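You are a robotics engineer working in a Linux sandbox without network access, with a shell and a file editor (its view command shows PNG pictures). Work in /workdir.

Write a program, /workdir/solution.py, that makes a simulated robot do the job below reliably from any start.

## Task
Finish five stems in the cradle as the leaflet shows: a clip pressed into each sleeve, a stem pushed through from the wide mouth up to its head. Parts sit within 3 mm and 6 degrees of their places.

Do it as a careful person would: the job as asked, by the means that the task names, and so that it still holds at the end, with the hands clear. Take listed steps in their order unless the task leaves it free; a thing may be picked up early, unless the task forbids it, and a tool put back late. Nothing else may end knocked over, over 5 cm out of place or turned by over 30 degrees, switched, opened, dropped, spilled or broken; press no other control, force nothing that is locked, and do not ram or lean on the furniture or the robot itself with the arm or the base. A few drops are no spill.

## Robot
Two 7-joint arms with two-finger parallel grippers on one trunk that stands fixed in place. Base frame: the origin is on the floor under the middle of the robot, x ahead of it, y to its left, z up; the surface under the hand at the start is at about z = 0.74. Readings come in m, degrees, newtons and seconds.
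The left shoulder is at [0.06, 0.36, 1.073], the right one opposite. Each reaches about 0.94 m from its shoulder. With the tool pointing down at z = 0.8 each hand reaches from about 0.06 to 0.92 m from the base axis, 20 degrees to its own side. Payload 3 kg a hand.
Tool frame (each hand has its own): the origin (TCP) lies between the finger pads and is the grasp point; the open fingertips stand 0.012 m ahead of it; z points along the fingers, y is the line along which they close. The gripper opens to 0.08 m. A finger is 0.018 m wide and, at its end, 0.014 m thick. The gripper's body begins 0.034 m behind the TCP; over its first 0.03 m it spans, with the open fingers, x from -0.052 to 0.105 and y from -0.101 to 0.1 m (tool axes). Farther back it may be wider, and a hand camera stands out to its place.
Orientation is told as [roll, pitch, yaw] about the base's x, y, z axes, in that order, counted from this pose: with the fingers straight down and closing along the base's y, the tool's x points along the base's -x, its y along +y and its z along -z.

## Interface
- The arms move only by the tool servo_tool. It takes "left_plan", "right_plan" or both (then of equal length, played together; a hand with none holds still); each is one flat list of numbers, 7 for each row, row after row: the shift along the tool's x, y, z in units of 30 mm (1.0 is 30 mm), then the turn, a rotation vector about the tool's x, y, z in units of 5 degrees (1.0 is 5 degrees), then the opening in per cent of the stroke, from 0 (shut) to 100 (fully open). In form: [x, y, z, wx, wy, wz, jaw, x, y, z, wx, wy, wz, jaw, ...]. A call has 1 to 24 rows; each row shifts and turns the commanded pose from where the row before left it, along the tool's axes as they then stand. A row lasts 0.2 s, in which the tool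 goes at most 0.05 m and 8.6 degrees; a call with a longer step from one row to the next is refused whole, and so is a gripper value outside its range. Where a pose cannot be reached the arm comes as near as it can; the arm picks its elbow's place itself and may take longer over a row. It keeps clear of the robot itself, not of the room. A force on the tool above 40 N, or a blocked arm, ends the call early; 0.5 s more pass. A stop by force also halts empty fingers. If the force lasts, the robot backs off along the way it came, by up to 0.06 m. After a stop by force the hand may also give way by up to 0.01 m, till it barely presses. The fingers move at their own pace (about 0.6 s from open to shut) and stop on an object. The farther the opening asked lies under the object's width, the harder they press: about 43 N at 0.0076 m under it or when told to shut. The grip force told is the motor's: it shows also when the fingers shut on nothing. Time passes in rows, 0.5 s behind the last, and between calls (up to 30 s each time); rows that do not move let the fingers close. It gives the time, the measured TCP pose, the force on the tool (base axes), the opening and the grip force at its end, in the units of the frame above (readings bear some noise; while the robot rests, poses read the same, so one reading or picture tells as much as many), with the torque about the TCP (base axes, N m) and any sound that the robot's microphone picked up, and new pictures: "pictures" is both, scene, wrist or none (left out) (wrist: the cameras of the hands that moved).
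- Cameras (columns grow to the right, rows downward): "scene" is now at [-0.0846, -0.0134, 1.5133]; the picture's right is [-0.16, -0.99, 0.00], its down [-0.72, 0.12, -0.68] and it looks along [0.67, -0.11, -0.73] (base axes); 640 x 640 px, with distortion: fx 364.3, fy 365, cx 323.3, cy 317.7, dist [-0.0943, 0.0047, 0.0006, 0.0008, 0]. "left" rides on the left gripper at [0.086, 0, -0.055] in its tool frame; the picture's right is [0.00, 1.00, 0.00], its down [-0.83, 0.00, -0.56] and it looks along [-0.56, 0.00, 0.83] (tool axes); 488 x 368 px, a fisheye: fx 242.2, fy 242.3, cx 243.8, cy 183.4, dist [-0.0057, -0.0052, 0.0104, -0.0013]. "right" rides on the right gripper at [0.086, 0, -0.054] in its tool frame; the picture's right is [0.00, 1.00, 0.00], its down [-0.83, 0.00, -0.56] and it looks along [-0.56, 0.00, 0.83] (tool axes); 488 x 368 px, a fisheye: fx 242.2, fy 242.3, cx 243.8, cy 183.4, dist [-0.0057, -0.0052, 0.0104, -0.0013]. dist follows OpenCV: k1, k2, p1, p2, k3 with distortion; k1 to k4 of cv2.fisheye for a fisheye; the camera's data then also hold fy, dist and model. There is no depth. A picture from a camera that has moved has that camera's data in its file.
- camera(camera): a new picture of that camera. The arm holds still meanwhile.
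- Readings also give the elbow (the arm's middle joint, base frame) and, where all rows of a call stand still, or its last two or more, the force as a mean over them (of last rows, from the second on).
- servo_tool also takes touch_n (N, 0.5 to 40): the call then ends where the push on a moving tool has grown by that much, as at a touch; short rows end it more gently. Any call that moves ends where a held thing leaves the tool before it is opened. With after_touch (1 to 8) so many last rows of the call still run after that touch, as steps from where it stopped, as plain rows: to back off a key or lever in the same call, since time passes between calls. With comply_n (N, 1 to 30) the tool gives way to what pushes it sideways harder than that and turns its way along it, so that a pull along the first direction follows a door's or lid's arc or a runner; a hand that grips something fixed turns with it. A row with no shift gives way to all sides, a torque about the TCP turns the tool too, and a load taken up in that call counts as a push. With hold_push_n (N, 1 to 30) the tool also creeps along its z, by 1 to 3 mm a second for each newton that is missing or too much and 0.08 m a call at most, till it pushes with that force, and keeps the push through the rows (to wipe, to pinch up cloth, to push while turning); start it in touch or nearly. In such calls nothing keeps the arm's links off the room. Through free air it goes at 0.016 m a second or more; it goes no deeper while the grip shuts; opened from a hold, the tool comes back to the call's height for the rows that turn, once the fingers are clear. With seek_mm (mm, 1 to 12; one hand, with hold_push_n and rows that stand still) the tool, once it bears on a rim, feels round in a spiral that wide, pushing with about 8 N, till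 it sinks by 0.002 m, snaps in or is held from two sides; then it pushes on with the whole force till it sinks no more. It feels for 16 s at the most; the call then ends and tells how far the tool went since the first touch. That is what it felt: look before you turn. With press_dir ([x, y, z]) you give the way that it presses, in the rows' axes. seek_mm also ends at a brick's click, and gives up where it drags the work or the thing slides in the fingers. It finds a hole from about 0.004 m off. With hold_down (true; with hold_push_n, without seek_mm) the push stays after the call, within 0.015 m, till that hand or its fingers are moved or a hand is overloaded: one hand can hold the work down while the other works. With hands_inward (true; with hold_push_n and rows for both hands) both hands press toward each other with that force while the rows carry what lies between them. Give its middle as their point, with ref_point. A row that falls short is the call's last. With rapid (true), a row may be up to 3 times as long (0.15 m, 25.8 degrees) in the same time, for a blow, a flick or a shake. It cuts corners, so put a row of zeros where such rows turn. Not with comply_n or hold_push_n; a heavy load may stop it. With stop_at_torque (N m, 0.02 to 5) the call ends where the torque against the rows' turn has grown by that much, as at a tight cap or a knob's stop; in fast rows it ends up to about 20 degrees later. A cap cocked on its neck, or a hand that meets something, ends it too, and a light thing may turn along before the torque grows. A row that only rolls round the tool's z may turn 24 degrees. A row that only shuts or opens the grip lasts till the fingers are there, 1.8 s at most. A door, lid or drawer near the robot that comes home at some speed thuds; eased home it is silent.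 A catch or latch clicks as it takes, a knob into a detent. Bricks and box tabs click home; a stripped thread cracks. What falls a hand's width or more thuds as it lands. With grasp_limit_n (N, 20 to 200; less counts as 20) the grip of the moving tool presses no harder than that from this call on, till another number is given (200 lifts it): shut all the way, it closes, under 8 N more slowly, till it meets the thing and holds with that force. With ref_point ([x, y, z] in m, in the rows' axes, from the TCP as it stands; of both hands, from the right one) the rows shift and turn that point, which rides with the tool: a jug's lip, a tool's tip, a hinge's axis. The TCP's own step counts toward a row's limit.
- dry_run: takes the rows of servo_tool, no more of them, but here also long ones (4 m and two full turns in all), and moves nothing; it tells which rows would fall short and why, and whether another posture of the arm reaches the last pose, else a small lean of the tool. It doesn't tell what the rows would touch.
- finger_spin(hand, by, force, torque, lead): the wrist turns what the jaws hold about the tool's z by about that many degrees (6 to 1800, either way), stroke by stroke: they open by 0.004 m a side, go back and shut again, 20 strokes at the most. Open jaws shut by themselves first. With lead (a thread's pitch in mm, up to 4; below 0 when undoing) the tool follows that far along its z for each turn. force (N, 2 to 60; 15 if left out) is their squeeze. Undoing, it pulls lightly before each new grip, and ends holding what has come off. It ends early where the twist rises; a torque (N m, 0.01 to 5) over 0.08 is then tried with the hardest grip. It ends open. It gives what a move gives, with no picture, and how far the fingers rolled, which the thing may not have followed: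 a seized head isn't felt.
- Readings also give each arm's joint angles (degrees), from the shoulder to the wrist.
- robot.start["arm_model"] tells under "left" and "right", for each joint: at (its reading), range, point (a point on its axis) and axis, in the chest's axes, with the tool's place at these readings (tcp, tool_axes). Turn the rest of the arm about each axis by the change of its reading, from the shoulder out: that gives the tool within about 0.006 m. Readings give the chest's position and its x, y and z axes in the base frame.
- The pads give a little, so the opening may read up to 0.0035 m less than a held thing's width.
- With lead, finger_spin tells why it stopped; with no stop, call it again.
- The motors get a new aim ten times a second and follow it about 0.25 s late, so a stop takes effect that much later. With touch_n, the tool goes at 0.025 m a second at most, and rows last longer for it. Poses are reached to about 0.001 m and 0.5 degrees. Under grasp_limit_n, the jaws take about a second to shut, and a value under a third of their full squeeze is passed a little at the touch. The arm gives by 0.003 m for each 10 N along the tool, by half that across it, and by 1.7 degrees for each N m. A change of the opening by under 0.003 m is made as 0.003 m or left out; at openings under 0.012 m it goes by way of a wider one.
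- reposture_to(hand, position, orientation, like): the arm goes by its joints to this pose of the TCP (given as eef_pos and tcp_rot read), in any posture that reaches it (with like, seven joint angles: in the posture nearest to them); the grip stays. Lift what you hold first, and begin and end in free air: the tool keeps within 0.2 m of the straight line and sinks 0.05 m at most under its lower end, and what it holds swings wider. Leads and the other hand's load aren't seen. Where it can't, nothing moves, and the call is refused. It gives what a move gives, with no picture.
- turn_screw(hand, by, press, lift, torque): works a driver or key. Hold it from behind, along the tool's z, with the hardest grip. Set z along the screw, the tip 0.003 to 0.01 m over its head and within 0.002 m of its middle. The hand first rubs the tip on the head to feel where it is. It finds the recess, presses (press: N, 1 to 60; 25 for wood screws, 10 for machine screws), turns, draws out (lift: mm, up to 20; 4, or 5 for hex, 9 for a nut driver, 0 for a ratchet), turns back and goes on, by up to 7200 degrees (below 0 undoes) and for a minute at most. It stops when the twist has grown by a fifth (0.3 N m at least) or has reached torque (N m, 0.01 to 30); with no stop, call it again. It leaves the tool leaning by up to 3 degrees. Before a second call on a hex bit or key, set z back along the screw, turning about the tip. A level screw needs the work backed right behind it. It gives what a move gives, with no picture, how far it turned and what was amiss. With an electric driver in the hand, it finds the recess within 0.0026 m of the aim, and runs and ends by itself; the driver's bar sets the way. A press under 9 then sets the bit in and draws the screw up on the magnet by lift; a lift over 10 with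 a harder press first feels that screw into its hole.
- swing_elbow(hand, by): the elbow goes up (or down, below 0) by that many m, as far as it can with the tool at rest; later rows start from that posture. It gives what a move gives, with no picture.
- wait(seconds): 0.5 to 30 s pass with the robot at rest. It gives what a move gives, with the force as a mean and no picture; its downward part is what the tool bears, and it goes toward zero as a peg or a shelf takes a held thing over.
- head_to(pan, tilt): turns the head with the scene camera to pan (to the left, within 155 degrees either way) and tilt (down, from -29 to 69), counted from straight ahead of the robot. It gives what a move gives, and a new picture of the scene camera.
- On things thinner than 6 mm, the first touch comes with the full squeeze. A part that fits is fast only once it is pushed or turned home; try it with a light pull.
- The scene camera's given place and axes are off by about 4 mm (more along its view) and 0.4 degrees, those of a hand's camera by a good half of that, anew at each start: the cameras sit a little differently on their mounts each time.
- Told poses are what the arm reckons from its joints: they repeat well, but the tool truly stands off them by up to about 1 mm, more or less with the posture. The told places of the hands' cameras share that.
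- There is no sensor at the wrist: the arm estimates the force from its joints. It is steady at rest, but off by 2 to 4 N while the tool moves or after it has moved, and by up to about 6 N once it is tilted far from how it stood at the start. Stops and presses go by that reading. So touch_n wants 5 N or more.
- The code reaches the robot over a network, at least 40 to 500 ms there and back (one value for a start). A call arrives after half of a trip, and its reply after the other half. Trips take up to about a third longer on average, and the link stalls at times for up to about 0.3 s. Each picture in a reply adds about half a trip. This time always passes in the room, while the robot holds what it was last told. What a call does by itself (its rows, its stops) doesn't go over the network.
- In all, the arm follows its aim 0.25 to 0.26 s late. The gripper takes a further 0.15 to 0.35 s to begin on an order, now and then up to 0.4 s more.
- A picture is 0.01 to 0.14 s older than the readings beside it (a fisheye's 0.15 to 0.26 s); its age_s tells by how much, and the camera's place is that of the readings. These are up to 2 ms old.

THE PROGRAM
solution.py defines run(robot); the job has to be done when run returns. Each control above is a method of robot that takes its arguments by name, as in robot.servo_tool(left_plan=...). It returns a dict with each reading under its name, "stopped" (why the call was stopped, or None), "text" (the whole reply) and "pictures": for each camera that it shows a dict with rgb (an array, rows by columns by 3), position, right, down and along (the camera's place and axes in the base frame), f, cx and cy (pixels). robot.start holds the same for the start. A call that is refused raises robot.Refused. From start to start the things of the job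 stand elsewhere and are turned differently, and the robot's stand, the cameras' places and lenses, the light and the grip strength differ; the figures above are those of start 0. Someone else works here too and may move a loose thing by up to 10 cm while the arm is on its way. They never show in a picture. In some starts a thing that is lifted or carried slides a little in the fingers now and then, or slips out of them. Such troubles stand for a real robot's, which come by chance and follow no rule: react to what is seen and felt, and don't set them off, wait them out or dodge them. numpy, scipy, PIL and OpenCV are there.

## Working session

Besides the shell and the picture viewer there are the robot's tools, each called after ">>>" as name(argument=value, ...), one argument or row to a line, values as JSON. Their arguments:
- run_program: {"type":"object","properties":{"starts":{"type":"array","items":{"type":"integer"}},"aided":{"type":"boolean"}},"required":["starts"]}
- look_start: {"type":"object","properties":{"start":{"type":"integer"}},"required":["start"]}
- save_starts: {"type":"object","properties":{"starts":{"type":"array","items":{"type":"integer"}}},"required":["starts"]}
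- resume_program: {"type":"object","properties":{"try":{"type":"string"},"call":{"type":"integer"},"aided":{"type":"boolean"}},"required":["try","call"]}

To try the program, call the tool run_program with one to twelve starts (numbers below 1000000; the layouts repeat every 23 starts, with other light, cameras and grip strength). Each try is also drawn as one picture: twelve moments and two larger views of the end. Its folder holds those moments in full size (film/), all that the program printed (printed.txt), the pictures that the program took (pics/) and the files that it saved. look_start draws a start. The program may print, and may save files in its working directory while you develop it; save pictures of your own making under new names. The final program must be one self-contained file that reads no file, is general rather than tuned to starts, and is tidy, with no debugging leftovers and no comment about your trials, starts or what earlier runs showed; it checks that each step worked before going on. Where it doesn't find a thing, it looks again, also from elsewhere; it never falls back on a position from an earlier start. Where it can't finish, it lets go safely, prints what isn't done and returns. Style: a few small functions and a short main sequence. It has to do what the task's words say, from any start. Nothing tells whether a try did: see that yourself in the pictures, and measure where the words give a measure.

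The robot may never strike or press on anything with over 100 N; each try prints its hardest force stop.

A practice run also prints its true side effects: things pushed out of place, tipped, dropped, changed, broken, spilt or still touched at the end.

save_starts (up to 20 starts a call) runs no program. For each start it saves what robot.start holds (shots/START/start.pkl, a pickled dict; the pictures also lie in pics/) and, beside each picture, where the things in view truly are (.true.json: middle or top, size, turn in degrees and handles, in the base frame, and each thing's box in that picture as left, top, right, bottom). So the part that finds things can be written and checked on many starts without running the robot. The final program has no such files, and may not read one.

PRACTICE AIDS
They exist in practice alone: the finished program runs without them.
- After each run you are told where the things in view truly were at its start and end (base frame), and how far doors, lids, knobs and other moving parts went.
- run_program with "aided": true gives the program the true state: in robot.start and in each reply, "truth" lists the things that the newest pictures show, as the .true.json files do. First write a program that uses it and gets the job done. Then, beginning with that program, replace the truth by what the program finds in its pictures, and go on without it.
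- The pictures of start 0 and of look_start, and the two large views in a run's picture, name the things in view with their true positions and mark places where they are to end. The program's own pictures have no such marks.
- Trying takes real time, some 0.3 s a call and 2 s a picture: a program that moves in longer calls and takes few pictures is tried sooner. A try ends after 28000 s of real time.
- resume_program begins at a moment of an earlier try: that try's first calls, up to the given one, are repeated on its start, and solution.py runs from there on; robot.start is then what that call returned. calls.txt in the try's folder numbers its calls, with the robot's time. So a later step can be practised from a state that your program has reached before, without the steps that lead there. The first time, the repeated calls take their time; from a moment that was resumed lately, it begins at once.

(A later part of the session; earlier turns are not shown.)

```bash
cd /workdir; cat src/f_job.py src/g_steps.py src/i_main.py
```

```text
# ---------------------------------------------------------------- moving about

CRUISE = TABLE + 62


class Unfinished(Exception):
    """A step of the job cannot be done."""


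class Mishap(Exception):
    """A part was lost on the way, or would not go in."""


class Rig:
    """Both hands and the bench that they work on."""

    def __init__(self, robot):
        self.left, self.right = self.hands = [Hand(robot, 'left'), Hand(robot, 'right')]
        self.bench = Bench()

    def other(self, hand):
        return self.left if hand is self.right else self.right

    def room(self, hand):
        """The free space for a hand. The other one is in its way only while it holds something."""
        heights, other = self.bench.heights(), self.other(hand)
        if other.holds():
            paint(heights, np.vstack(hand_points(other.p + grid((-50, 50), (-50, 50), [0]), other.angles, 40)))
        return Room(heights)

    def glide(self, hand, p, angles, **options):
        """Takes the hand up, over everything on the table and clear of the leaflet, to a pose at or above p."""
        room, way = self.room(hand), []
        if np.linalg.norm(hand.aim - hand.p) > 2.5:
            hand.sync()
        angles = np.r_[hand.reach(p, angles)[1], angles[1:]]
        count = int(max(np.linalg.norm(p - hand.aim) / 38, np.linalg.norm(angles - hand.angles) / 7.8)) + 2
        for index, pose in enumerate(np.linspace(np.r_[hand.aim, hand.angles], np.r_[p, angles], count)):
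            q, turned = pose[:3], pose[3:]
            q[2] += max(CRUISE - hand_points(q, turned, hand.jaw)[:, 2].min(), 0)
            inward = q + np.outer(np.arange(0, 200, 4) * (0 < index < count - 1), heading(bearing(hand.shoulder - q)))
            way.append((inward[np.argmax(room.cost(hand, inward, np.tile(turned, (50, 1)), 80) < 1.1)], turned))
        return hand.follow(way[:1] + way, rest=1, **options)

    def park(self, hand):
        p = np.array([480.0, 540 * hand.side, 1020])
        if apart(hand.aim, p) > 50:
            twist = np.clip(hand.side * (bearing(p - hand.shoulder) - hand.angles[0]), -80, 170)
            self.glide(hand, p, np.array([bearing(p - hand.shoulder) - hand.side * twist, 0, 0]))
        if hand.wound_up() and apart(hand.p, p) < 50:
            hand.unwind()

    def travel(self, hand, p, angles, **options):
        if not self.other(hand).holds():
            self.park(self.other(hand))
        if hand.wound_up():
            self.park(hand)
        return self.glide(hand, p, angles, **options)

    def carry(self, hand, p, angles):
        if not self.travel(hand, p, angles) or not hand.holds():
            raise Mishap

    def look_at(self, p, offsets, hands=None):
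        """A picture of p, with the camera at one of the offsets from it: by choice, as far off as the first."""
        yaw, lean, index = grid(range(-180, 180, 15), range(0, 51, 10), range(len(offsets))).T
        angles, offsets = np.c_[yaw, lean, 0 * yaw], offsets[index.astype(int)]
        axes, distance = attitude(angles), np.linalg.norm(offsets, axis=1)
        askew = np.degrees(np.arccos(np.clip((axes @ [0.31, 0, -0.95] * offsets).sum(axis=1) / distance, -1, 1)))
        options = []
        for hand in hands or self.hands:
            poses = p + offsets - axes @ hand.camera_place
            cost = (abs(distance - distance[0]) / 15 + np.where(askew < 24, askew / 25, np.inf)
                    + abs(hand.reach(poses, angles)[1] - hand.angles[0]) / 120 + apart(hand.aim, p) / 300)
            cost[askew < 24] += 2 * self.room(hand).cost(hand, poses[askew < 24], angles[askew < 24], 80)
            options.append((cost.min(), hand, poses[cost.argmin()], angles[cost.argmin()]))
        for cost, hand, pose, angles in sorted(options, key=lambda option: option[0]):
            if cost < np.inf and self.travel(hand, pose, angles, jaw=80):
                if pose[2] < hand.aim[2]:
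                    hand.go(pose, touch_n=8)
                return hand.look()
        return None

    def look_down(self, p, heights, hands=None):
        return self.look_at(p, np.outer(heights, UP), hands)

    def sweep(self, shift, height):
        """Pictures of the whole work area."""
        stops = [(self.right, 625, -270), (self.right, 830, -270), (self.right, 830, -70), (self.right, 625, -70),
                 (self.left, 625, 390), (self.left, 830, 390), (self.left, 830, 170), (self.left, 625, 170)]
        views = [self.look_down(np.array([x, y, TABLE]) + shift, [height, height + 40], [hand]) for hand, x, y in stops]
        return [view for view in views if view]

    def note_all(self, views):
        self.bench.note([part for view in views if view for part in self.bench.dark_parts(view) + self.bench.stems(view)])

    def survey(self):
        """Calibrates the hand cameras, and finds the cradle and the parts."""
        views = self.sweep(np.zeros(3), 230)
        for hand in self.hands:
            hand.camera_place += np.median([camera_offset(view)[0] for view in views if view.hand is hand], axis=0)
        views = [View(view.picture, view.hand, view.tcp) for view in views]
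        cradle = spot_cradle(views) or spot_cradle(views + self.sweep(np.array([-40, 90, 0]), 280))
        if not cradle:
            raise Unfinished('the cradle was not found')
        close, front = [self.look_down(cradle.at(p), [200, 230, 260]) for p in ([0, np.mean(STRIP), 0], [-165, 50, 0])]
        self.bench.note([stem for view in views for stem in find_stems(view)])
        self.bench.furnish(fit_cradle(close, cradle), find_bar(front), views)
        self.note_all(views + [close, front])


# ---------------------------------------------------------------- sleeves and clips

def sight_perch(rig, above, sleeve):
    """Where it is in doubt whether a sleeve lies flat, the hand that saw it from above looks from a side, too."""
    if sleeve.score > 0.58 and not rig.bench.on_uneven_ground(sleeve) and not rig.bench.doubt(sleeve):
        return sleeve
    side = rig.look_at(sleeve.p, grid((0, -40, 40), (-90, 90), (150, 180)) @ turn('z', sleeve.yaw).T, [above.hand])
    return perched(above, side, sleeve) if side else sleeve


def inspect(rig, part, hands=None):
    """Looks closely at a part, twice if it is not as expected. Gives it as it lies (None if it is gone) and the hand that saw it."""
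    bench, kind = rig.bench, part.kind.split()[0]
    for attempt in range(4):
        aside = np.random.uniform(-7, 7, 3) * min(bench.doubt(part) + attempt, 2)
        view = rig.look_down(part.p + aside, [80, 95, 110, 130, 160, 200] if kind == 'clip' else [160, 190, 230], hands)
        bench.things = [thing for thing in bench.things if thing is not part]
        near = [seen for seen in (bench.dark_parts(view) if view else []) if seen.kind == kind and apart(seen.p, part.p) < 45]
        if not near:
            break
        expected, seen = part, min(near, key=lambda seen: apart(seen.p, part.p) - 30 * seen.score)
        part = read_clip(view, seen) if kind == 'clip' else read_sleeve(view, seen)
        as_expected = apart(part.p, expected.p) < 12 and part.kind in (kind, expected.kind)
        if as_expected and kind == 'sleeve':
            part = sight_perch(rig, view, part)
        if part.score < 0.3 and (as_expected or kind == 'clip'):
            break
        bench.note([part])
        if as_expected:
            return part, view.hand
    rig.note_all([rig.look_down(part.p, [230, 270])])
    return None, None


def plan(rig, part, goals, hands):
    """The next move for a part: straight on if that is safe enough, else to a better place."""
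    heights, doubt = rig.bench.heights(part), rig.bench.doubt(part)
    if rig.bench.in_a_gap(part):
        return Room(rig.bench.leaflet, doubt).rake(hands, part, rig.bench.cradle)
    if on_block(part):
        heights[heights == POSTS] -= 8
    room = Room(heights, doubt)
    move = room.straight(hands, part, goals)
    if move.cost < 4:
        return move
    spots = rig.bench.free_spots(part)[:60:6]
    moves = [room.aside(sorted(rig.hands, key=lambda other: other is not hand), part, goals, spots) for hand in hands]
    move = min(moves + [replace(move, cost=move.cost + 2)], key=cost_of)
    if 'clip' in part.kind and move.cost > 8 - 3 * doubt:
        return min([replace(move, cost=move.cost + 3 * doubt)] + room.drag(hands, part), key=cost_of)
    return move


def take(rig, move):
    """Grips the part and lifts it; True if the jaws hold it."""
    hand, (p, angles) = move.hand, move.start
    if not rig.travel(hand, p, angles, jaw=move.grasp.opening) or not hand.lower(p):
        return False
    hand.grip(0, grasp_limit_n=30)
    move.start = hand.p, angles_of(hand.axes, angles[0])
    move.end[0][2] += hand.p[2] - p[2]
    hand.rise(25, step=10)
    if hand.holds():
        rig.bench.things.remove(move.part)
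    return hand.holds()


def drag(rig, move):
    """Slides the part under a fingertip."""
    hand, (p, angles) = move.hand, move.start
    if rig.travel(hand, p, angles, jaw=move.grasp.opening) and hand.lower(p):
        hand.rise(-3, step=1.5)
        hand.go(hand.aim + move.end[0] - p, step=4, rest=1, touch_n=18)
        rig.bench.things.remove(move.part)
        rig.bench.note([move.goal])
    hand.rise(20, step=10)


def set_down(rig, move):
    rig.carry(move.hand, *move.end)
    move.hand.lower(move.end[0])
    move.hand.let_go()
    rig.bench.note([move.goal])


def size_up(rig, part, goals):
    """The next move for a part, as the hand that is to make it sees the part; None if it is gone or cannot be moved."""
    part, seer = inspect(rig, part)
    move = part and plan(rig, part, goals, rig.hands)
    if part and move.hand is not seer and move.cost < np.inf:
        part, seer = inspect(rig, part, [move.hand])
        move = part and plan(rig, part, goals, [seer])
    return move if part and move.cost < np.inf else None


def fetch(rig, kind, goals):
    """Gets a part into a hand that can set it in one of the goals, moving it about first if need be."""
    bench, move = rig.bench, None
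    for search in range(5):
        for _ in range(9):
            if not bench.loose(kind):
                break
            part = move.goal if move and move.goal in bench.things else max(bench.loose(kind), key=bench.promise)
            move = size_up(rig, part, goals)
            if move and move.slides:
                bench.setbacks.append(move.part.p)
                drag(rig, move)
            elif not move or not take(rig, move):
                bench.setbacks.append(move.part.p if move else part.p)
            elif move.goal in goals:
                return move
            else:
                set_down(rig, move)
        rig.note_all(rig.sweep(np.array([45, 100, 0]) * (-1) ** search, 190))
    raise Unfinished(f'no {kind} could be taken')


def in_hand(view, move):
    """The held part as the picture shows it; the jaws have centred it, so it can only be off to their side."""
    held = replace(move.goal, p=move.goal.p + view.tcp - move.end[0])
    return view.fit(held, [0, 5, 0])


def seat_sleeve(rig, stations):
    """Sets a sleeve in one of these stations. Till it is seen to lie between the lips, the jaws centre it anew."""
    seats = [station.seat for station in stations]
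    move = fetch(rig, 'sleeve', seats)
    hand, station = move.hand, stations[seats.index(move.goal)]
    rig.carry(hand, *move.end)
    view = hand.look()
    p = hand.p + rig.bench.seat_in(view, station).p - in_hand(view, move).p
    for play in (1.2, 1.4, 2):
        if hand.lower(p) and not hand.holds():
            hand.grip(0)
        hand.let_go()
        station.sleeve = rig.bench.sleeve_in(hand.look(), station, play)
        if station.sleeve:
            return
        hand.grip(80)
    raise Mishap


def press_clip(rig, stations):
    """Presses a clip into the sleeve of one of these stations, till it is heard to snap in."""
    pockets = [pocket_of(station.sleeve) for station in stations]
    move = fetch(rig, 'clip', pockets)
    hand, (p, angles), station = move.hand, move.end, stations[pockets.index(move.goal)]
    rig.carry(hand, p + heading(angles[0]) * (22 - 29 * np.tan(np.radians(53 - angles[1]))), angles)
    view = hand.look()
    pocket, held, snaps = pocket_of(view.fit(station.sleeve, [3, 3, 2])), in_hand(view, move), hand.snaps
    for target in pocket.at([(0, 0, 0), (0, -1, 0), (0, 1, 0), (1.3, 0, 0), (-1.3, 0, 0)]):
        hand.settle(view.tcp + target - held.p + 3 * UP, 0.45)
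        hand.rise(-3, step=1.5)
        if hand.press(snaps):
            hand.grip(23)
        station.clip = hand.snaps > snaps
        if station.clip:
            return hand.rise(20, step=10)
        hand.grip(0)
        hand.rise(5)
    raise Mishap


def lay_down(rig, hand):
    """Lays the sleeve or clip that a hand holds on a free spot of the table."""
    spots = rig.bench.free_spots(Thing('sleeve' if hand.gap > 13 else 'clip', hand.p, 0)) + 16 * UP
    costs = rig.room(hand).cost(hand, spots, np.tile(hand.angles, (len(spots), 1)), 80)
    spot = spots[np.argmin(costs + np.arange(len(spots)) / 50)]
    if rig.travel(hand, spot, hand.angles):
        hand.lower(spot - 12 * UP)
    hand.let_go()


def check_sleeves(rig):
    """Looks at each seated sleeve. One that two looks do not show to lie properly counts as loose again."""
    for station in [station for station in rig.bench.stations if station.sleeve and not station.stem]:
        for heights in ([130, 160, 200], [160, 190, 230]):
            view = rig.look_down(station.seat.p, heights)
            seen = view and rig.bench.sleeve_in(view, station, 2.4)
            station.sleeve = seen if seen and (station.clip or read_sleeve(view, seen) is seen) else None
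            if station.sleeve:
                break
        rig.note_all([view])


def recover(rig):
    """Lays down what a hand still holds, and looks round for what was laid down, lost or pushed aside."""
    hand = min(rig.hands, key=lambda hand: hand.p[2])
    if hand.holds():
        lay_down(rig, hand)
    rig.note_all([rig.look_down(np.r_[hand.p[:2], TABLE], [190, 230, 270])])
    check_sleeves(rig)


# ---------------------------------------------------------------- the job

STEPS = {'sleeve': seat_sleeve, 'clip': press_clip, 'stem': insert_stem}


def missing(bench):
    """For each kind of part that is not yet in everywhere, in the leaflet's order: the stations that lack it."""
    lacking = {kind: [station for station in bench.stations if not getattr(station, kind)] for kind in STEPS}
    return {kind: stations for kind, stations in lacking.items() if stations}


def assemble(rig):
    mishaps = 0
    while todo := missing(rig.bench):
        kind = next(iter(todo))
        try:
            STEPS[kind](rig, todo[kind])
            if kind == 'clip' and kind not in missing(rig.bench):
                check_sleeves(rig)
        except Mishap:
            mishaps += 1
            if mishaps > 15:
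                raise Unfinished(f'the {kind} step keeps going wrong')
            recover(rig)


def run(robot):
    rig = Rig(robot)
    try:
        rig.survey()
        assemble(rig)
    except Unfinished as trouble:
        undone = ', '.join(f'{len(stations)} {kind}(s)' for kind, stations in missing(rig.bench).items())
        print(f'Not finished: {trouble}. Not in place: {undone or "all parts"}.')
    for hand in sorted(rig.hands, key=lambda hand: hand.p[2]):
        if hand.holds():
            lay_down(rig, hand)
        rig.park(hand)
```

```bash
cd /workdir; cat src/h_stems.py
```

```text
# ---------------------------------------------------------------- stems

MOUTH, ALONG = np.array([-34.0, 0, 0]), np.array([1.0, 0, 0])
HEAD, HINGE, READY = np.zeros(3), 203 * ALONG, 228
STEM_LEVELS = (REST_HEIGHT, TABLE + 4)
DODGES = [(3, -2), (3, 1), (0, -2.5), (0, 1.5), (-1.5, -0.5), (4.5, -1), (1.5, -4), (1.5, 3), (-3, -2.5), (-3, 1.5), (1, -1)]


def look_at_stem(rig, hand, stem, along, sides):
    """A picture of a place on a stem, with the camera so far to one of its sides."""
    view = rig.look_at(stem.at([along, 0, 0]), grid((0, 45, 90), sides, (135, 160)) @ turn('z', stem.yaw).T, [hand])
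    if not view:
        raise Mishap
    return view


def triangulate(above, side, shaft, point):
    """Where a point of a stem is that one view shows: the other view's line of the shaft tells its height."""
    line = side.fit(shaft, [0, 15, 7], side.unlike_stem)
    if line.score < 0.3:
        raise Mishap
    return above.meet(point, side.place, np.cross(line.p - side.place, heading(line.yaw)))


def plan_stem(rig, stem, sleeve, doubt):
    """The best grasp. Its goal is home, unless the hand would have to roll to reach that: then it lets go short."""
    room, moves = Room(rig.bench.heights(stem), doubt), []
    stages = [(STEM_GRASPS, stem)] + [(STEM_HOLDS, stem_in(sleeve, short, -3)) for short in range(235, 110, -15)]
    for short in (30, 45, 60, 75, 90, 105):
        move = room.cheapest([rig.right], stem, *stages, (STEM_HOLDS, stem_in(sleeve, short, -1.5)))
        moves.append(replace(move, cost=move.cost + 2 + (short / 70) ** 4))
    home = room.cheapest([rig.right], stem, *stages, (STEM_HOLDS, stem_in(sleeve, 12)), (STEM_HOLDS, stem_in(sleeve, 0, 14)))
    if home.end[1][2] > -7:
        moves.append(replace(home, goal=stem_in(sleeve, 0, -0.5), end=(home.end[0] - 14.5 * UP, home.end[1])))
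    return min(moves, key=cost_of)


def in_lane(bench):
    """The loose stems that the cord of another would be dragged over on its way into the cradle."""
    return [stem for stem in bench.loose('stem') if bench.cradle.local(stem.at([HEAD, HINGE]))[:, 1].max() > -415]


def next_stem(bench, stems, doubt):
    """While the lane has to be cleared, the outermost stem in it; else the innermost of all."""
    lane = [stem for stem in in_lane(bench) if stem in stems] * (len(in_lane(bench)) > 1)
    return max(lane or stems, key=lambda stem: stem.at(HINGE / 2)[1] * (-1 if lane else 1) + 60 * doubt * np.random.random())


def choose_stem(rig, doubt):
    """Looks afresh at the stem that is next, from above and from a side; gives it, and whether it lies level."""
    bench = rig.bench
    middle = next_stem(bench, bench.loose('stem'), doubt).at([70, 0, 0])
    above = rig.look_down(middle + np.random.uniform(-15, 15, 3) * doubt, [200, 230, 260], [rig.right])
    seen = bench.stems(above, 0.55 - 0.05 * doubt) if above else []
    bench.things = [thing for thing in bench.things if thing.kind != 'stem' or apart(thing.at([70, 0, 0]), middle) > 20]
    bench.note(seen)
    seen = [stem for stem in seen if stem in bench.things and apart(stem.at([70, 0, 0]), middle) < 125]
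    if not seen:
        return None, False
    stem = next_stem(bench, seen, doubt)
    side = look_at_stem(rig, rig.right, stem, 30, (-115, 115))
    stem.p = triangulate(above, side, Thing('shaft', stem.at([88, 0, 0]), stem.yaw), stem.p)
    seen = fit_stem(side, fit_stem(side, stem, [14, 0, 0]), [2, 2, 1])
    height = min(STEM_LEVELS, key=lambda height: abs(height - stem.p[2]))
    if seen.score < 0.35 or abs(height - stem.p[2]) > 2.8:
        stem.p[2] = max(stem.p[2] - 3 * doubt * np.random.random(), TABLE + 4)
        return stem, False
    stem.p = np.r_[stem.at([stem.local(seen.p)[0], 0, 0])[:2], height]
    return stem, True


def set_aside(rig, stem, doubt):
    """Lays a stem on the table beyond the lane, its cord trailed out behind it; True if that was done."""
    hand, heights = rig.right, rig.bench.heights(stem)
    places = [Thing('stem', rig.bench.cradle.at([-110, y, 4.8]), rig.bench.cradle.yaw) for y in range(-540, -399, 35)]
    ground = level(np.arange(-15, 230, 3), np.arange(-21, 22, 3), 0)
    place = min(places, key=lambda place: (heights[cell_of(place.at(ground))] > TABLE).sum())
    move = Room(heights, doubt).cheapest([hand], stem, (STEM_CARRIES, stem), (STEM_CARRIES, place))
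    if move.cost == np.inf or not take(rig, move):
        return False
    p, angles = pose_on(place, move.grasp)
    angles[0] = hand.reach(p, angles)[1]
    way = [(np.r_[p[:2], hand.aim[2]] - behind * heading(place.yaw), angles) for behind in (120, 0)]
    done = hand.follow(way, step=20, swing=4, rest=1) and hand.holds()
    if done:
        hand.lower(p)
        hand.grip(move.grasp.opening)
    hand.rise(25, step=10)
    rig.bench.note([place if done else replace(stem, p=stem.p + (hand.p - move.start[0]) * [1, 1, 0])])
    return done


def roll_stem(rig, stem):
    """Rolls a stem a quarter turn towards its freer side, under the shut fingers' tip."""
    level_tip = PRESSES[PRESSES.cost == 0]
    others = [stem.local(other.p)[1] for other in rig.bench.loose('stem') if other is not stem]
    travel = 11 if min(others, key=abs, default=1) < 0 else -11
    stages = [(level_tip, replace(stem, p=stem.at([85, aside, 2.5]))) for aside in (-travel / 4, travel * 3 / 4)]
    move = Room(rig.bench.heights(stem)).cheapest([rig.right], stem, *stages)
    if move.cost < np.inf:
        drag(rig, replace(move, goal=stem))


def take_flat(rig, move):
    """Takes a stem by its head. One that the jaws feel to stand on edge is put down again and rolled over."""
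    if not take(rig, move):
        return False
    if abs(move.hand.gap - 10.3) < 1.3:
        return True
    move.hand.lower(move.start[0])
    move.hand.let_go()
    rig.bench.note([move.part])
    roll_stem(rig, move.part)
    return False


def fetch_stem(rig, sleeve):
    """Clears the lane of all other stems, and gets one into the right hand with its head flat between the jaws."""
    bench, doubt = rig.bench, 0
    for _ in range(20):
        if not bench.loose('stem'):
            spots = bench.cradle.at(grid((-110, 40), (-470, -270, -70), [0])) + np.random.uniform(-30, 30, 3)
            rig.note_all([rig.look_down(spot, [220, 260]) for spot in spots])
            continue
        stem, lies_level = choose_stem(rig, doubt)
        if stem:
            move, crowded = plan_stem(rig, stem, sleeve, doubt), set(in_lane(bench)) - {stem}
            if crowded or move.cost == np.inf or not lies_level:
                doubt *= not set_aside(rig, stem, doubt)
            elif take_flat(rig, move):
                return move
        doubt = min(doubt + 0.25, 2)
    raise Unfinished('no stem could be taken')


def swing_stem(hand, p, angles):
    """Swings the held stem round just above the table, its tip on a straight way, and trails its cord out on the way to p."""
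    turned, height = np.r_[hand.reach(p, angles)[1], angles[1:]], max(p[2], hand.aim[2]) + 18
    ends = [q + HINGE[0] * heading(a[0]) for q, a in ((hand.aim, hand.angles), (p - 60 * heading(angles[0]), turned))]
    way = [(np.r_[hinge[:2], height] - HINGE[0] * heading(between[0]), between)
           for hinge, between in zip(np.linspace(*ends, 8), np.linspace(hand.angles, turned, 8))]
    return hand.follow(way + [(np.r_[p[:2], height], turned)], step=22, swing=4.5, rest=1) and hand.holds() and hand.lower(p)


def sight_tip(rig, move, sleeve):
    """Looks at the stem that is held ready with the other hand's camera: its tip's hinge and end, as they stand to the sleeve."""
    ready = stem_in(sleeve, READY)
    above, side = [look_at_stem(rig, rig.left, ready, 200, sides) for sides in ((0, -20, 20), (-115, 115))]
    line = above.fit(Thing('shaft', ready.at([140, 0, 0]), ready.yaw), [0, 15, 5], above.unlike_stem)
    tip, landmark = fit_tip(above, line), above.fit(sleeve, [3, 3, 0])
    hinge, felt = triangulate(above, side, line, tip.p), move.carried(HINGE)
    if min(line.score, tip.score, landmark.score) < 0.3 or np.linalg.norm(hinge - ready.at(HINGE)) > 28:
        raise Mishap
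    if abs(hinge[2] - felt[2]) < 3.5:
        hinge = above.meet(tip.p, (hinge + 2 * felt) / 3)
    end = above.meet(tip.at([22, 0, 0]), hinge, turn('ZX', [ready.yaw, move.end[1][2]])[:, 2])
    return hinge + sleeve.p - landmark.p, end + sleeve.p - landmark.p


def comb_tip(rig, move, sleeve, hinge):
    """Straightens the held stem's folded tip: in the nearest lane, it is drawn back between the other hand's pads."""
    hand, start, forward = move.hand, move.hand.aim, heading(sleeve.yaw)
    shift = rig.bench.stations[-1].seat.p - sleeve.p
    stem = Thing('stem', hinge + shift - HINGE[0] * forward, sleeve.yaw)
    p, angles = Room(rig.bench.heights()).cheapest([rig.left], stem, (COMBS, stem)).start
    rig.left.rise(25)
    if hand.go(start + shift, step=15, rest=1) and rig.travel(rig.left, p, angles, jaw=26) and rig.left.lower(p):
        rig.left.grip(9)
        hand.go(hand.aim - 50 * forward, step=4, touch_n=7)
    rig.left.grip(26)
    rig.left.rise(30, step=10)
    hand.follow([(start - 50 * forward, hand.angles), (start, hand.angles)], step=15, rest=1)


def steady(rig, sleeve):
    """Holds a sleeve down in its seat with the left hand's fingertip, clear of the right hand's lane."""
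    hand, heights = rig.left, rig.bench.heights()
    paint(heights, sleeve.at(grid((-400, -100), (-130, 130), [400])))
    move = Room(heights).cheapest([hand], sleeve, (PRESSES, replace(sleeve, p=sleeve.at([2, 0, 19]))))
    p, angles = move.start
    if move.cost == np.inf or not rig.travel(hand, p, angles, jaw=0):
        return rig.park(hand)
    if hand.lower(p - 7 * UP):
        hand.rise(-3.5, step=1.5)


def feed(hand, sleeve, to_hand, side):
    """Feeds the shaft's blunt end through the bore; where it catches, it is drawn back and tried a little to each side."""
    for aside, higher in DODGES:
        hinge = sleeve.local(hand.p - to_hand)
        if hand.go(hand.aim + (40 - hinge[0]) * heading(sleeve.yaw), step=2.2, touch_n=7):
            return True
        depth = sleeve.local(hand.p - to_hand)[0]
        if depth < MOUTH[0] - 4:
            break
        back = [hand.aim - 4 * heading(sleeve.yaw), sleeve.at([depth - 4, side * aside, higher]) + to_hand]
        hand.follow([(p, hand.angles) for p in back], rest=1)
    return False


def enter(move, sleeve, hinge, end):
    """Lines the held stem up with the sleeve, leads its hinged tip into the mouth and on through the bore; False if it misses."""
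    hand, in_tool = move.hand, (hinge - move.hand.p) @ move.hand.axes
    straighten = Rotation.align_vectors([heading(sleeve.yaw)], [hinge - move.carried(HEAD)])[0].as_matrix()
    angles, bent = angles_of(straighten @ attitude(hand.angles), hand.angles[0]), unit(straighten @ (end - hinge)) @ turn('z', sleeve.yaw)
    side = np.sign(bent[1])
    way = sleeve.at(MOUTH - [30 * bent, 18 * bent, 16 * unit(bent + ALONG), (11, -2.5 * side, 0.5), (6, -1.5 * side, 0.7)])
    hand.go(way[0] - straighten @ hand.axes @ in_tool, angles, step=5)
    to_hand = -hand.axes @ in_tool
    hand.settle(way[0] + to_hand, 0.7)
    if not hand.follow([(p + to_hand + hand.aim - hand.p, angles) for p in way[1:]], step=2.5, rest=1, touch_n=7):
        return False
    hand.settle(way[-1] + to_hand, 0.7)
    return feed(hand, sleeve, to_hand, side)


def level_out(move, sleeve):
    """Brings a threaded stem's head onto the sleeve's axis, from above, so that the stem bears down on the sleeve."""
    hand = move.hand
    on_axis = hand.aim + sleeve.at(sleeve.local(move.carried(HEAD)) * ALONG) - move.carried(HEAD)
    hand.follow([(on_axis + higher * UP, hand.angles) for higher in (1.5, -0.5)], step=2, rest=1)


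def thread(rig, move, sleeve, start):
    """Gets the held stem's tip through the sleeve, which the other hand holds meanwhile."""
    for attempt in range(4):
        hinge, end = sight_tip(rig, move, sleeve)
        if attempt < 3 and unit(end - hinge) @ heading(sleeve.yaw) < 0.78:
            comb_tip(rig, move, sleeve, hinge)
            continue
        steady(rig, sleeve)
        if enter(move, sleeve, hinge, end):
            level_out(move, sleeve)
            rig.left.rise(20, step=10)
            return rig.park(rig.left)
        drawn_back = move.hand.go(start, step=8, rest=1) and move.hand.holds()
        rig.left.rise(20, step=10)
        if not drawn_back:
            break
    raise Mishap


def push_on(move, sleeve):
    """Pushes a threaded stem to its goal. It rides a little low, lest it lift the sleeve off its seat."""
    hand, forward = move.hand, heading(sleeve.yaw)
    near = move.goal.p - 14 * forward + hand.p - move.carried(HEAD)
    if not hand.go(near + hand.aim - hand.p - 0.5 * UP, touch_n=7) and apart(hand.p, near) > 20:
        raise Mishap
    hand.settle(near, 0.6)
    hand.go(hand.aim + 17 * forward, step=2, touch_n=7)


def set_upright(rig, sleeve, side):
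    """Turns a sleeve that has rolled over in its seat upright again: a pad pushes its pocket on top, a fingertip settles it."""
    stages = [(NUDGES, Thing('pad', sleeve.at([1.5, side * off, 3]), sleeve.yaw - side * 90)) for off in (13.5, 6)]
    move = Room(np.maximum(rig.bench.fixed, rig.bench.leaflet)).cheapest(rig.hands, sleeve, *stages)
    hand, (p, angles) = move.hand, move.start
    if move.cost < np.inf and rig.travel(hand, p, angles, jaw=26) and hand.lower(p):
        hand.follow([(hand.aim + move.end[0] - p + rise * UP, hand.angles) for rise in (0, 7)], step=1.5)
        hand.rise(20, step=10)
    steady(rig, sleeve)
    stroke = [(rig.left.aim - side * by * heading(sleeve.yaw + 90), rig.left.angles) for by in (4, -2, 0)]
    rig.left.follow(stroke, step=1.5, rest=1)
    rig.left.rise(20, step=10)


def found_upright(rig, sleeve):
    """Looks at a sleeve from straight above, and sets it upright if it is not."""
    view = rig.look_down(sleeve.p, [120, 150, 190])
    side = view and rolled_over(view, view.fit(sleeve, [3, 3, 2]))
    if side:
        set_upright(rig, sleeve, side)
    return not side


def sight_head(rig, sleeve, short):
    """The stem that is in an upright sleeve, how far its head still is from the mouth, and whether it lies flat."""
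    for heights in ([120, 150, 190], [140, 170], [190, 230], [120, 150]):
        if view := rig.look_down(stem_in(sleeve, short).at([15, 0, 0]), heights):
            seen, stem = view.fit(sleeve, [3, 3, 2]), stem_in(sleeve, short)
            for reach in ([20, 2, 0], [2, 2, 1]):
                stem = fit_stem(view, stem, reach, seen)
            upright = not rolled_over(view, seen) or found_upright(rig, sleeve)
            if upright and min(stem.score, seen.score) > 0.4 and apart(seen.p, sleeve.p) < 3.5:
                return stem, -stem_in(seen).local(stem.p)[0], roll_of(view, stem) == 0
    raise Unfinished('a stem is not seen to lie in its sleeve')


def push_home(rig, sleeve, stem):
    """Pushes the stem on with a fingertip, till its head is felt to meet the sleeve."""
    behind = replace(stem, p=stem.at([-6, 0, 0]))
    move = Room(rig.bench.heights()).cheapest([rig.right, rig.left], stem, (PUSHES, behind), (PUSHES, stem_in(sleeve, 3)))
    hand, (p, angles) = move.hand, move.start
    if move.cost < np.inf and rig.travel(hand, p, angles, jaw=0) and hand.lower(p):
        hand.go(hand.aim + move.end[0] - p + 7 * heading(sleeve.yaw), touch_n=6)
        hand.go(hand.p - 3 * heading(sleeve.yaw))
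        hand.rise(25, step=10)


def put_back(rig, move, start):
    """Draws a held stem out of the sleeve, and lays it where it was taken."""
    hand = move.hand
    rig.park(rig.left)
    if hand.holds():
        hand.go(np.r_[start[:2], hand.aim[2]], step=8)
        swing_stem(hand, *move.start)
    hand.let_go()
    rig.bench.note([move.part])


def release_stem(rig, move, sleeve):
    """Lets go of a threaded stem; gives it as it lies and how short it is. If it has rolled over, it is gripped again."""
    hand, p, angles, head = move.hand, move.hand.p, move.hand.angles, move.carried(HEAD)
    hand.grip(17)
    hand.go(hand.aim - 25 * hand.axes[:, 2], step=8)
    stem, short, flat = sight_head(rig, sleeve, -stem_in(sleeve).local(head)[0])
    if not flat:
        p = p - stem.local(head)[0] * heading(sleeve.yaw)
        if rig.travel(hand, p, angles, jaw=19) and hand.lower(p):
            hand.grip(0)
        raise Mishap
    return stem, short


def insert_stem(rig, stations):
    """Pushes a stem through the sleeve of the first of these stations, till its head is seen to be home."""
    sleeve = stations[0].sleeve
    move = fetch_stem(rig, sleeve)
    start = move.end[0] + stem_in(sleeve, READY).p - move.goal.p
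    try:
        if not swing_stem(move.hand, start, move.end[1]):
            raise Mishap
        thread(rig, move, sleeve, start)
        push_on(move, sleeve)
        stem, short = release_stem(rig, move, sleeve)
    except Mishap:
        put_back(rig, move, start)
        raise
    for _ in range(3):
        if short > 1.8:
            push_home(rig, sleeve, stem)
            stem, short, _ = sight_head(rig, sleeve, 0)
    if short > 2.5:
        raise Unfinished('a stem does not go home')
    stations[0].stem = True
```

```bash
cd /workdir; cat src/z_dev.py; cat tmp/x_chaos2.py; cat tmp/x_play.py | cut -c1-200; cat tmp/f.sh; cat sub.py; ls runs | tail -20
```

```text
# ================================================================ DEV ONLY
import pickle, time, base64, zlib
np.set_printoptions(precision=1, suppress=True, linewidth=170)
DEV = dict(calls=0, truth=[], log=[], views=[], notes=[])
def note(*a):
    DEV['notes'].append(f"[{DEV['calls']}] " + ' '.join(map(str, a)))
def say(*a):
    note(*a); print(DEV['notes'][-1])
class Proxy:
    def __init__(self, robot):
        self.r = robot; self.start = robot.start; self.Refused = robot.Refused
    def __getattr__(self, name):
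        f = getattr(self.r, name)
        def call(**k):
            reply = f(**k); DEV['calls'] += 1
            if name == 'camera':
                DEV['truth'] = reply.get('truth') or []
                DEV['views'].append(dict(call=DEV['calls'], hand=k['camera'], truth=DEV['truth'], tag=DEV.get('tag')))
            else:
                h = k.get('hand') or ('left' if 'left_plan' in k else 'right')
                heard = [l for l in reply['text'].split('\n') if 'heard' in l or 'reach' in l]
                note(h[0], len(k.get(h + '_plan', [])) // 7, np.array(reply[h + '_eef_pos']) * 1000, np.array(reply[h + '_tcp_rot']), 'F', np.array(reply[h + '_contact_force']),
                     'gap %.1f' % (reply[h + '_finger_gap'] * 1000), 'J', np.array(reply[h + '_joint angles']).round().astype(int), {a: b for a, b in k.items() if 'plan' not in a} or '', reply['stopped'] or '', heard or '')
            return reply
        return call
TRUE_NAME = dict(slee='bare sleeve', clip='roller clip', stem='bare stem')
def true_of(part):
    ts = [t for t in DEV['truth'] if t['name'] == TRUE_NAME[part.kind[:4]]]
    if not ts: return None
    mid = part.at([101.5, 0, 0]) if part.kind == 'stem' else part.p
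    t = min(ts, key=lambda t: apart(np.array(t['centre']) * 1000, mid))
    return Thing(part.kind, np.array(t['centre']) * 1000, t['yaw'], t)
def versus(part):
    t = true_of(part)
    if t is None: return f'{part.kind} {part.p} {part.yaw:.0f} s{part.score:.2f} no truth'
    return f'{part.kind} {part.p} {part.yaw:.0f} s{part.score:.2f} err {part.p - t.p} {wrap(part.yaw - t.yaw):.0f} t{t.score["tilt"]}'
_look = Hand.look
def _logged_look(self):
    v = _look(self); DEV['views'][-1].update(gap=self.gap, tcp=self.p, offset=np.zeros(3), camera_place=self.camera_place.copy(), camera_axes=self.camera_axes); return v
Hand.look = _logged_look
def dump():
    open('notes.txt', 'w').write('\n'.join(DEV['notes'])); pickle.dump(DEV['views'], open('views.pkl', 'wb'))
def traced(name, describe, loud=False, tag=None):
    f = globals()[name]
    def g(*a, **k):
        if tag: DEV['tag'] = tag(*a)
        t0 = time.time()
        try: r = f(*a, **k)
        except Mishap: note('## MISHAP in', name); raise
        (say if loud else note)('##', name, describe(r, *a), f'{time.time() - t0:.0f}s')
        if tag: DEV['tag'] = None
        return r
    globals()[name] = g
traced('inspect', lambda r, rig, part, *a: versus(r[0]) + ' ' + r[1].name if r[0] else f'GONE {part.kind} {part.p} {part.score:.2f}', tag=lambda rig, part, *a: part.kind[:4])
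traced('plan', lambda m, rig, part, goals, *a: f'{m.cost:.1f} {m.hand.name} {m.grasp is not None and (m.grasp.angles, round(m.grasp.opening))} -> {"GOAL" if m.goal in goals else m.goal.kind} {m.goal.p} {m.goal.yaw:.0f}')
traced('take', lambda r, rig, m: f'{r} gap {m.hand.gap:.1f}')
traced('in_hand', lambda r, view, m: versus(r) + f' shift {m.goal.local(r.p - view.tcp + m.end[0])}')
traced('seat_sleeve', lambda r, rig, ss: str([s.seat.p[1].round(1) for s in ss[:1]]) +  ' '.join(f'{versus(s.sleeve)} true {true_of(s.sleeve) and true_of(s.sleeve).p}' for s in ss if s.sleeve))
traced('press_clip', lambda r, rig, ss: ' '.join(f'snap {s.seat.p}' for s in ss if s.clip))
traced('insert_stem', lambda *a: 'done')
traced('recover', lambda *a: '')
traced('check_sleeves', lambda r, rig: str([s.sleeve and s.seat.local(s.sleeve.p)[:2].round(1).tolist() for s in rig.bench.stations]))
STEPS.update(sleeve=seat_sleeve, clip=press_clip, stem=insert_stem)
def tr(name, near):
    ts = [t for t in DEV['truth'] if t['name'] == name]
    if not ts: return 'none'
    t = min(ts, key=lambda t: np.linalg.norm(np.array(t.get('pivot', t['centre'])) * 1000 - near))
    return f"{np.array(t['pivot']) * 1000} bend {t['now']} ax {t['axis']}" if 'pivot' in t else f"{np.array(t['centre']) * 1000} y{t['yaw']} t{t['tilt']} z{t['foot_top_z']}"
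def allstems():
    return ' | '.join(f"{(np.array(t['centre'])*1000).round().astype(int)} y{t['yaw']:.0f} t{t['tilt']}" for t in sorted([t for t in DEV['truth'] if t['name'] == 'bare stem'], key=lambda t: -t['centre'][1]))
traced('choose_stem', lambda r, rig, *a: f"n{len(rig.bench.loose('stem'))} " + (f"mid {r[0].at([101.5, 0, 0])} {r[0].yaw:.1f} s{r[0].score:.2f} level {r[1]}" if r[0] else 'NONE') + f" true {allstems()}", tag=lambda *a: 'stem')
traced('fetch_stem', lambda m, rig, sl: f"{m.cost:.1f} {m.end[1]} short {-stem_in(sl).local(m.goal.p)[0]:.0f}")
traced('set_aside', lambda r, *a: f'{r}')
traced('roll_stem', lambda *a: '', loud=True)
traced('set_upright', lambda *a: '', loud=True)
traced('comb_tip', lambda *a: '', loud=True)
traced('put_back', lambda *a: '')
traced('swing_stem', lambda r, *a: f'{r}')
traced('thread', lambda r, rig, m, sl, *a: f'head {stem_in(sl).local(m.carried(HEAD))}')
traced('push_on', lambda r, m, sl, *a: f'head {stem_in(sl).local(m.carried(HEAD))}')
traced('steady', lambda r, rig, sl: f'{rig.left.p} {rig.left.angles}')
traced('feed', lambda r, hand, sl, to, *a: f'{r} {sl.local(hand.p - to)}')

traced('enter', lambda r, *a: f'{r}')
traced('sight_tip', lambda r, *a: f"{r[0]} {r[1]} felt {a[1].carried(HINGE)} head {a[1].carried(HEAD)} true {tr('white tip', r[0])} | {tr('bare stem', r[0] - [0, 101, 0])} | {tr('bare sleeve', a[2].p)} bend {wrap(bearing(r[1] - r[0]) - 90):.0f}", tag=lambda *a: 'held')
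traced('sight_head', lambda r, rig, sl, *a: f"short {r[1]:.1f} flat {r[2]} mid {r[0].at([101.5, 0, 0])} {r[0].yaw:.1f} s{r[0].score:.2f} true {tr('bare stem', r[0].at([101.5, 0, 0]))} sleeve {tr('bare sleeve', sl.p)}", tag=lambda *a: 'head')
def checkpoint(rig):
    B = rig.bench; tup = lambda t: t and (t.kind, t.p, float(t.yaw), float(t.score))
    st = dict(hands=[{k: v for k, v in h.__dict__.items() if k != 'robot'} for h in rig.hands], cradle=tup(B.cradle),
              things=list(map(tup, B.things)), stations=[(tup(s.seat), tup(s.sleeve), s.clip, s.stem) for s in B.stations], leaflet=B.leaflet, fixed=B.fixed, in_the_way=B.in_the_way, calls=DEV['calls'])
    open(f"cp_{DEV['calls']}.txt", 'w').write(base64.b64encode(zlib.compress(pickle.dumps(st), 9)).decode())
def restore(robot, text):
    st = pickle.loads(zlib.decompress(base64.b64decode(text))); rig = Rig.__new__(Rig); rig.hands = []
    for d in st['hands']:
        h = Hand.__new__(Hand); h.snaps = 0; h.swivel = 0; h.__dict__.update(d); h.camera_place = h.camera_place + h.__dict__.pop('camera_offset', 0); h.robot = robot; rig.hands.append(h)
    rig.left, rig.right = rig.hands; rig.bench = B = Bench(); B.cradle = Thing(*st['cradle']); DEV['calls'] = st['calls']
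    B.things = [Thing(*t) for t in st['things']]
    if 'stations' in st: B.stations = [Station(Thing(*a), b and Thing(*b), c, d) for a, b, c, d in st['stations']]
    else:
        sl = sorted([Thing(*t) for t in st['seated'] if t[0] == 'sleeve'], key=lambda t: -t.p[0])
        B.stations = [Station(Thing('sleeve', B.cradle.at([x, 0, 35.5]), B.cradle.yaw + 90), replace(s, p=s.p + 0.5 * UP), True) for x, s in zip((90, 45, 0, -45, -90), sl)]
    B.leaflet, B.fixed, B.in_the_way = st['leaflet'], st['fixed'], st['in_the_way']
    return rig

_missing = missing
def missing(bench):
    if 'rig' in DEV and not any(h.holds() for h in DEV['rig'].hands) and DEV.get('cp') != DEV['calls']: checkpoint(DEV['rig']); DEV['cp'] = DEV['calls']
    return _missing(bench)
_Rig_init = Rig.__init__
def _init(self, robot):
    if 'CP' in globals() and robot.start['t'] > 1:
        self.__dict__.update(restore(robot, CP).__dict__); self.survey = lambda: None
        for k in self.hands: k.read(robot.start); k.sync()
    else: _Rig_init(self, robot)
    DEV['rig'] = self
Rig.__init__ = _init
_run = run
def run(robot):
    t0 = time.time()
    try: _run(Proxy(robot))
    finally:
        if DEV.get('final', True) and 'rig' in DEV:
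            try:
                DEV['rig'].look_down(DEV['rig'].bench.cradle.at([0, 30, 0]), [220, 250]); DEV['rig'].park(DEV['rig'].left); DEV['rig'].park(DEV['rig'].right)
                for n in ('bare sleeve', 'roller clip', 'bare stem'):
                    note('## END', n, ' | '.join(f"{(np.array(t['centre'])*1000).round().astype(int)} y{t['yaw']:.0f} t{t['tilt']}" for t in sorted([t for t in DEV['truth'] if t['name'] == n], key=lambda t: -t['centre'][0])))
            except Exception as e: note('## END failed', e)
        say('## real', int(time.time() - t0)); dump()
_press = Hand.press
def _logged_press(self, n):
    p0 = self.p; r = _press(self, n); note('## press', r, p0); return r
Hand.press = _logged_press
traced('sight_perch', lambda r, rig, v, s: versus(r) + f' dip {r.dip} from s{s.score:.2f}')
traced('drag', lambda r, rig, m: '')
_furnish = Bench.furnish
def _logged_furnish(self, cradle, bars, views):
    note('## bar', [(b.p, round(b.yaw), round(b.score, 2)) for b in bars], tr('clip bar', cradle.p)); _furnish(self, cradle, bars, views)
Bench.furnish = _logged_furnish
CHAOS = dict(sleeve=3, clip=3, rng=np.random.default_rng(), last=0)
_carry = Rig.carry
def _chaos_carry(self, hand, p, angles):
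    rng, kind, B = CHAOS['rng'], 'clip' if hand.gap < 13 else 'sleeve', self.bench
    CHAOS['last'] += 1
    onto = p[2] > 770
    if CHAOS[kind] > 0 and onto and CHAOS['last'] > 1 and (kind == 'clip' or any(s.sleeve for s in B.stations)):
        CHAOS[kind] -= 1; CHAOS['last'] = 0
        if kind == 'clip': q, spin = B.cradle.at([rng.choice([-67.5, -22.5, 22.5, 67.5]) + rng.uniform(-4, 4), rng.uniform(-20, 20), 0]), 0
        else:
            other = B.loose('sleeve')
            if other and rng.random() < 0.3: q, spin = other[0].p + rng.uniform(-12, 12, 3), rng.uniform(-20, 20)
            else: q, spin = B.cradle.at([rng.uniform(-90, 60), rng.choice([rng.uniform(-20, 60), rng.uniform(100, 150)]), 0]), rng.uniform(-40, 40)
        self.travel(hand, np.r_[q[:2], 790], angles + [spin, 0, 0]); hand.rise(-12); hand.grip(80 if kind == 'sleeve' else 20); hand.rise(15)
        note('## CHAOS drop', kind, hand.p); raise Mishap
    return _carry(self, hand, p, angles)
Rig.carry = _chaos_carry
_missing2 = missing
def missing(bench):
    return {k: v for k, v in _missing2(bench).items() if k != 'stem'}
CP='eNrs3QuQpWV5J/BGbkY02zEbF6OmOooVosT0GqGCXPrIxQaGS3MbRW49zPTQA8PQzAwgZCUt4V6DtKFdlcVsr9mkdLeobdckVbuJO73LlhhR02oSN1nEFhZMESO9ya7lliZuPz1D71lh+lA93/d+7/v5m6qfUwh95vQ8z8x561/P+3yTB33oZS/vW/7xvukjdx08

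DEV['final']=False
def assemble(rig):
    B=rig.bench
    for hand,yaw,gx,seats in ((rig.left,-90,-22.5,-2),(rig.left,-90,-67.5,-2),(rig.right,90,22.5,-1),(rig.right,90,-67.5,-2)):
        for dx in (0,-0.8,0.8,-1.6,1.6):
            p=B.cradle.at([gx+seats*22.5+dx,27.5,40]); a=np.array([yaw,0.,0.])
            rig.travel(hand,p,a,jaw=abs(seats)*45-14)
            ok=hand.lower(p)
            if ok:
                out=[]; c=hand.aim
                for s in (3.5,-3.5):
                    hand.go(c+[s,0,0],step=1.5,rest=2); out.append(B.cradle.local(hand.p)[0]-gx-seats*22.5)
                hand.go(c); say(hand.name,gx,seats,'dx',dx,'range',np.array(out),'gap',hand.gap,hand.p[2]); hand.rise(25); break
            say('blocked',dx,hand.p); hand.rise(15)
f () 
{ 
    awk -v a=$2 -v b=$3 '{n=substr($1,2)+0; if(n>=a&&n<=b)print}' runs/$1/notes.txt | sed 's/J \[[^]]*\]//' | cut -c1-200
}
g () 
{ 
    grep "##" runs/$1/notes.txt | awk -v a=$2 -v b=$3 '{n=substr($1,2)+0; if(n>=a&&n<=b)print}' | cut -c1-170
}
h() { grep "##" runs/$1/notes.txt | awk -v a=$2 -v b=$3 '{n=substr($1,2)+0; if(n>=a&&n<=b)print}' | grep -vE "## (in_hand|recover|MISHAP|seat_sleeve|press True|drag)" | sed -E 's/## //; s/ [0-9]+s$//; s/np.float64//g; s/array//; s/ +/ /g; s/\[ /[/g; s/roller //; s/inspect //' | cut -c1-125; }
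def sub(f,a,b,n=1):
    f='src/'+f if not f.startswith('src/') else f
    s=open(f).read(); assert a in s,(f,a); open(f,'w').write(s.replace(a,b) if n==0 else s.replace(a,b,n))
def between(f,a,b,new):
    f='src/'+f if not f.startswith('src/') else f; s=open(f).read(); i=s.index(a); j=s.index(b,i) if b else len(s); open(f,'w').write(s[:i]+new+s[j:])
049_start9
050_start0
050_start13
050_start14
050_start19
050_start21
050_start6
051_start11
051_start12
051_start13
051_start18
051_start20
051_start22
052_start0
052_start14
052_start19
052_start20
052_start5
052_start6
053_start0
```

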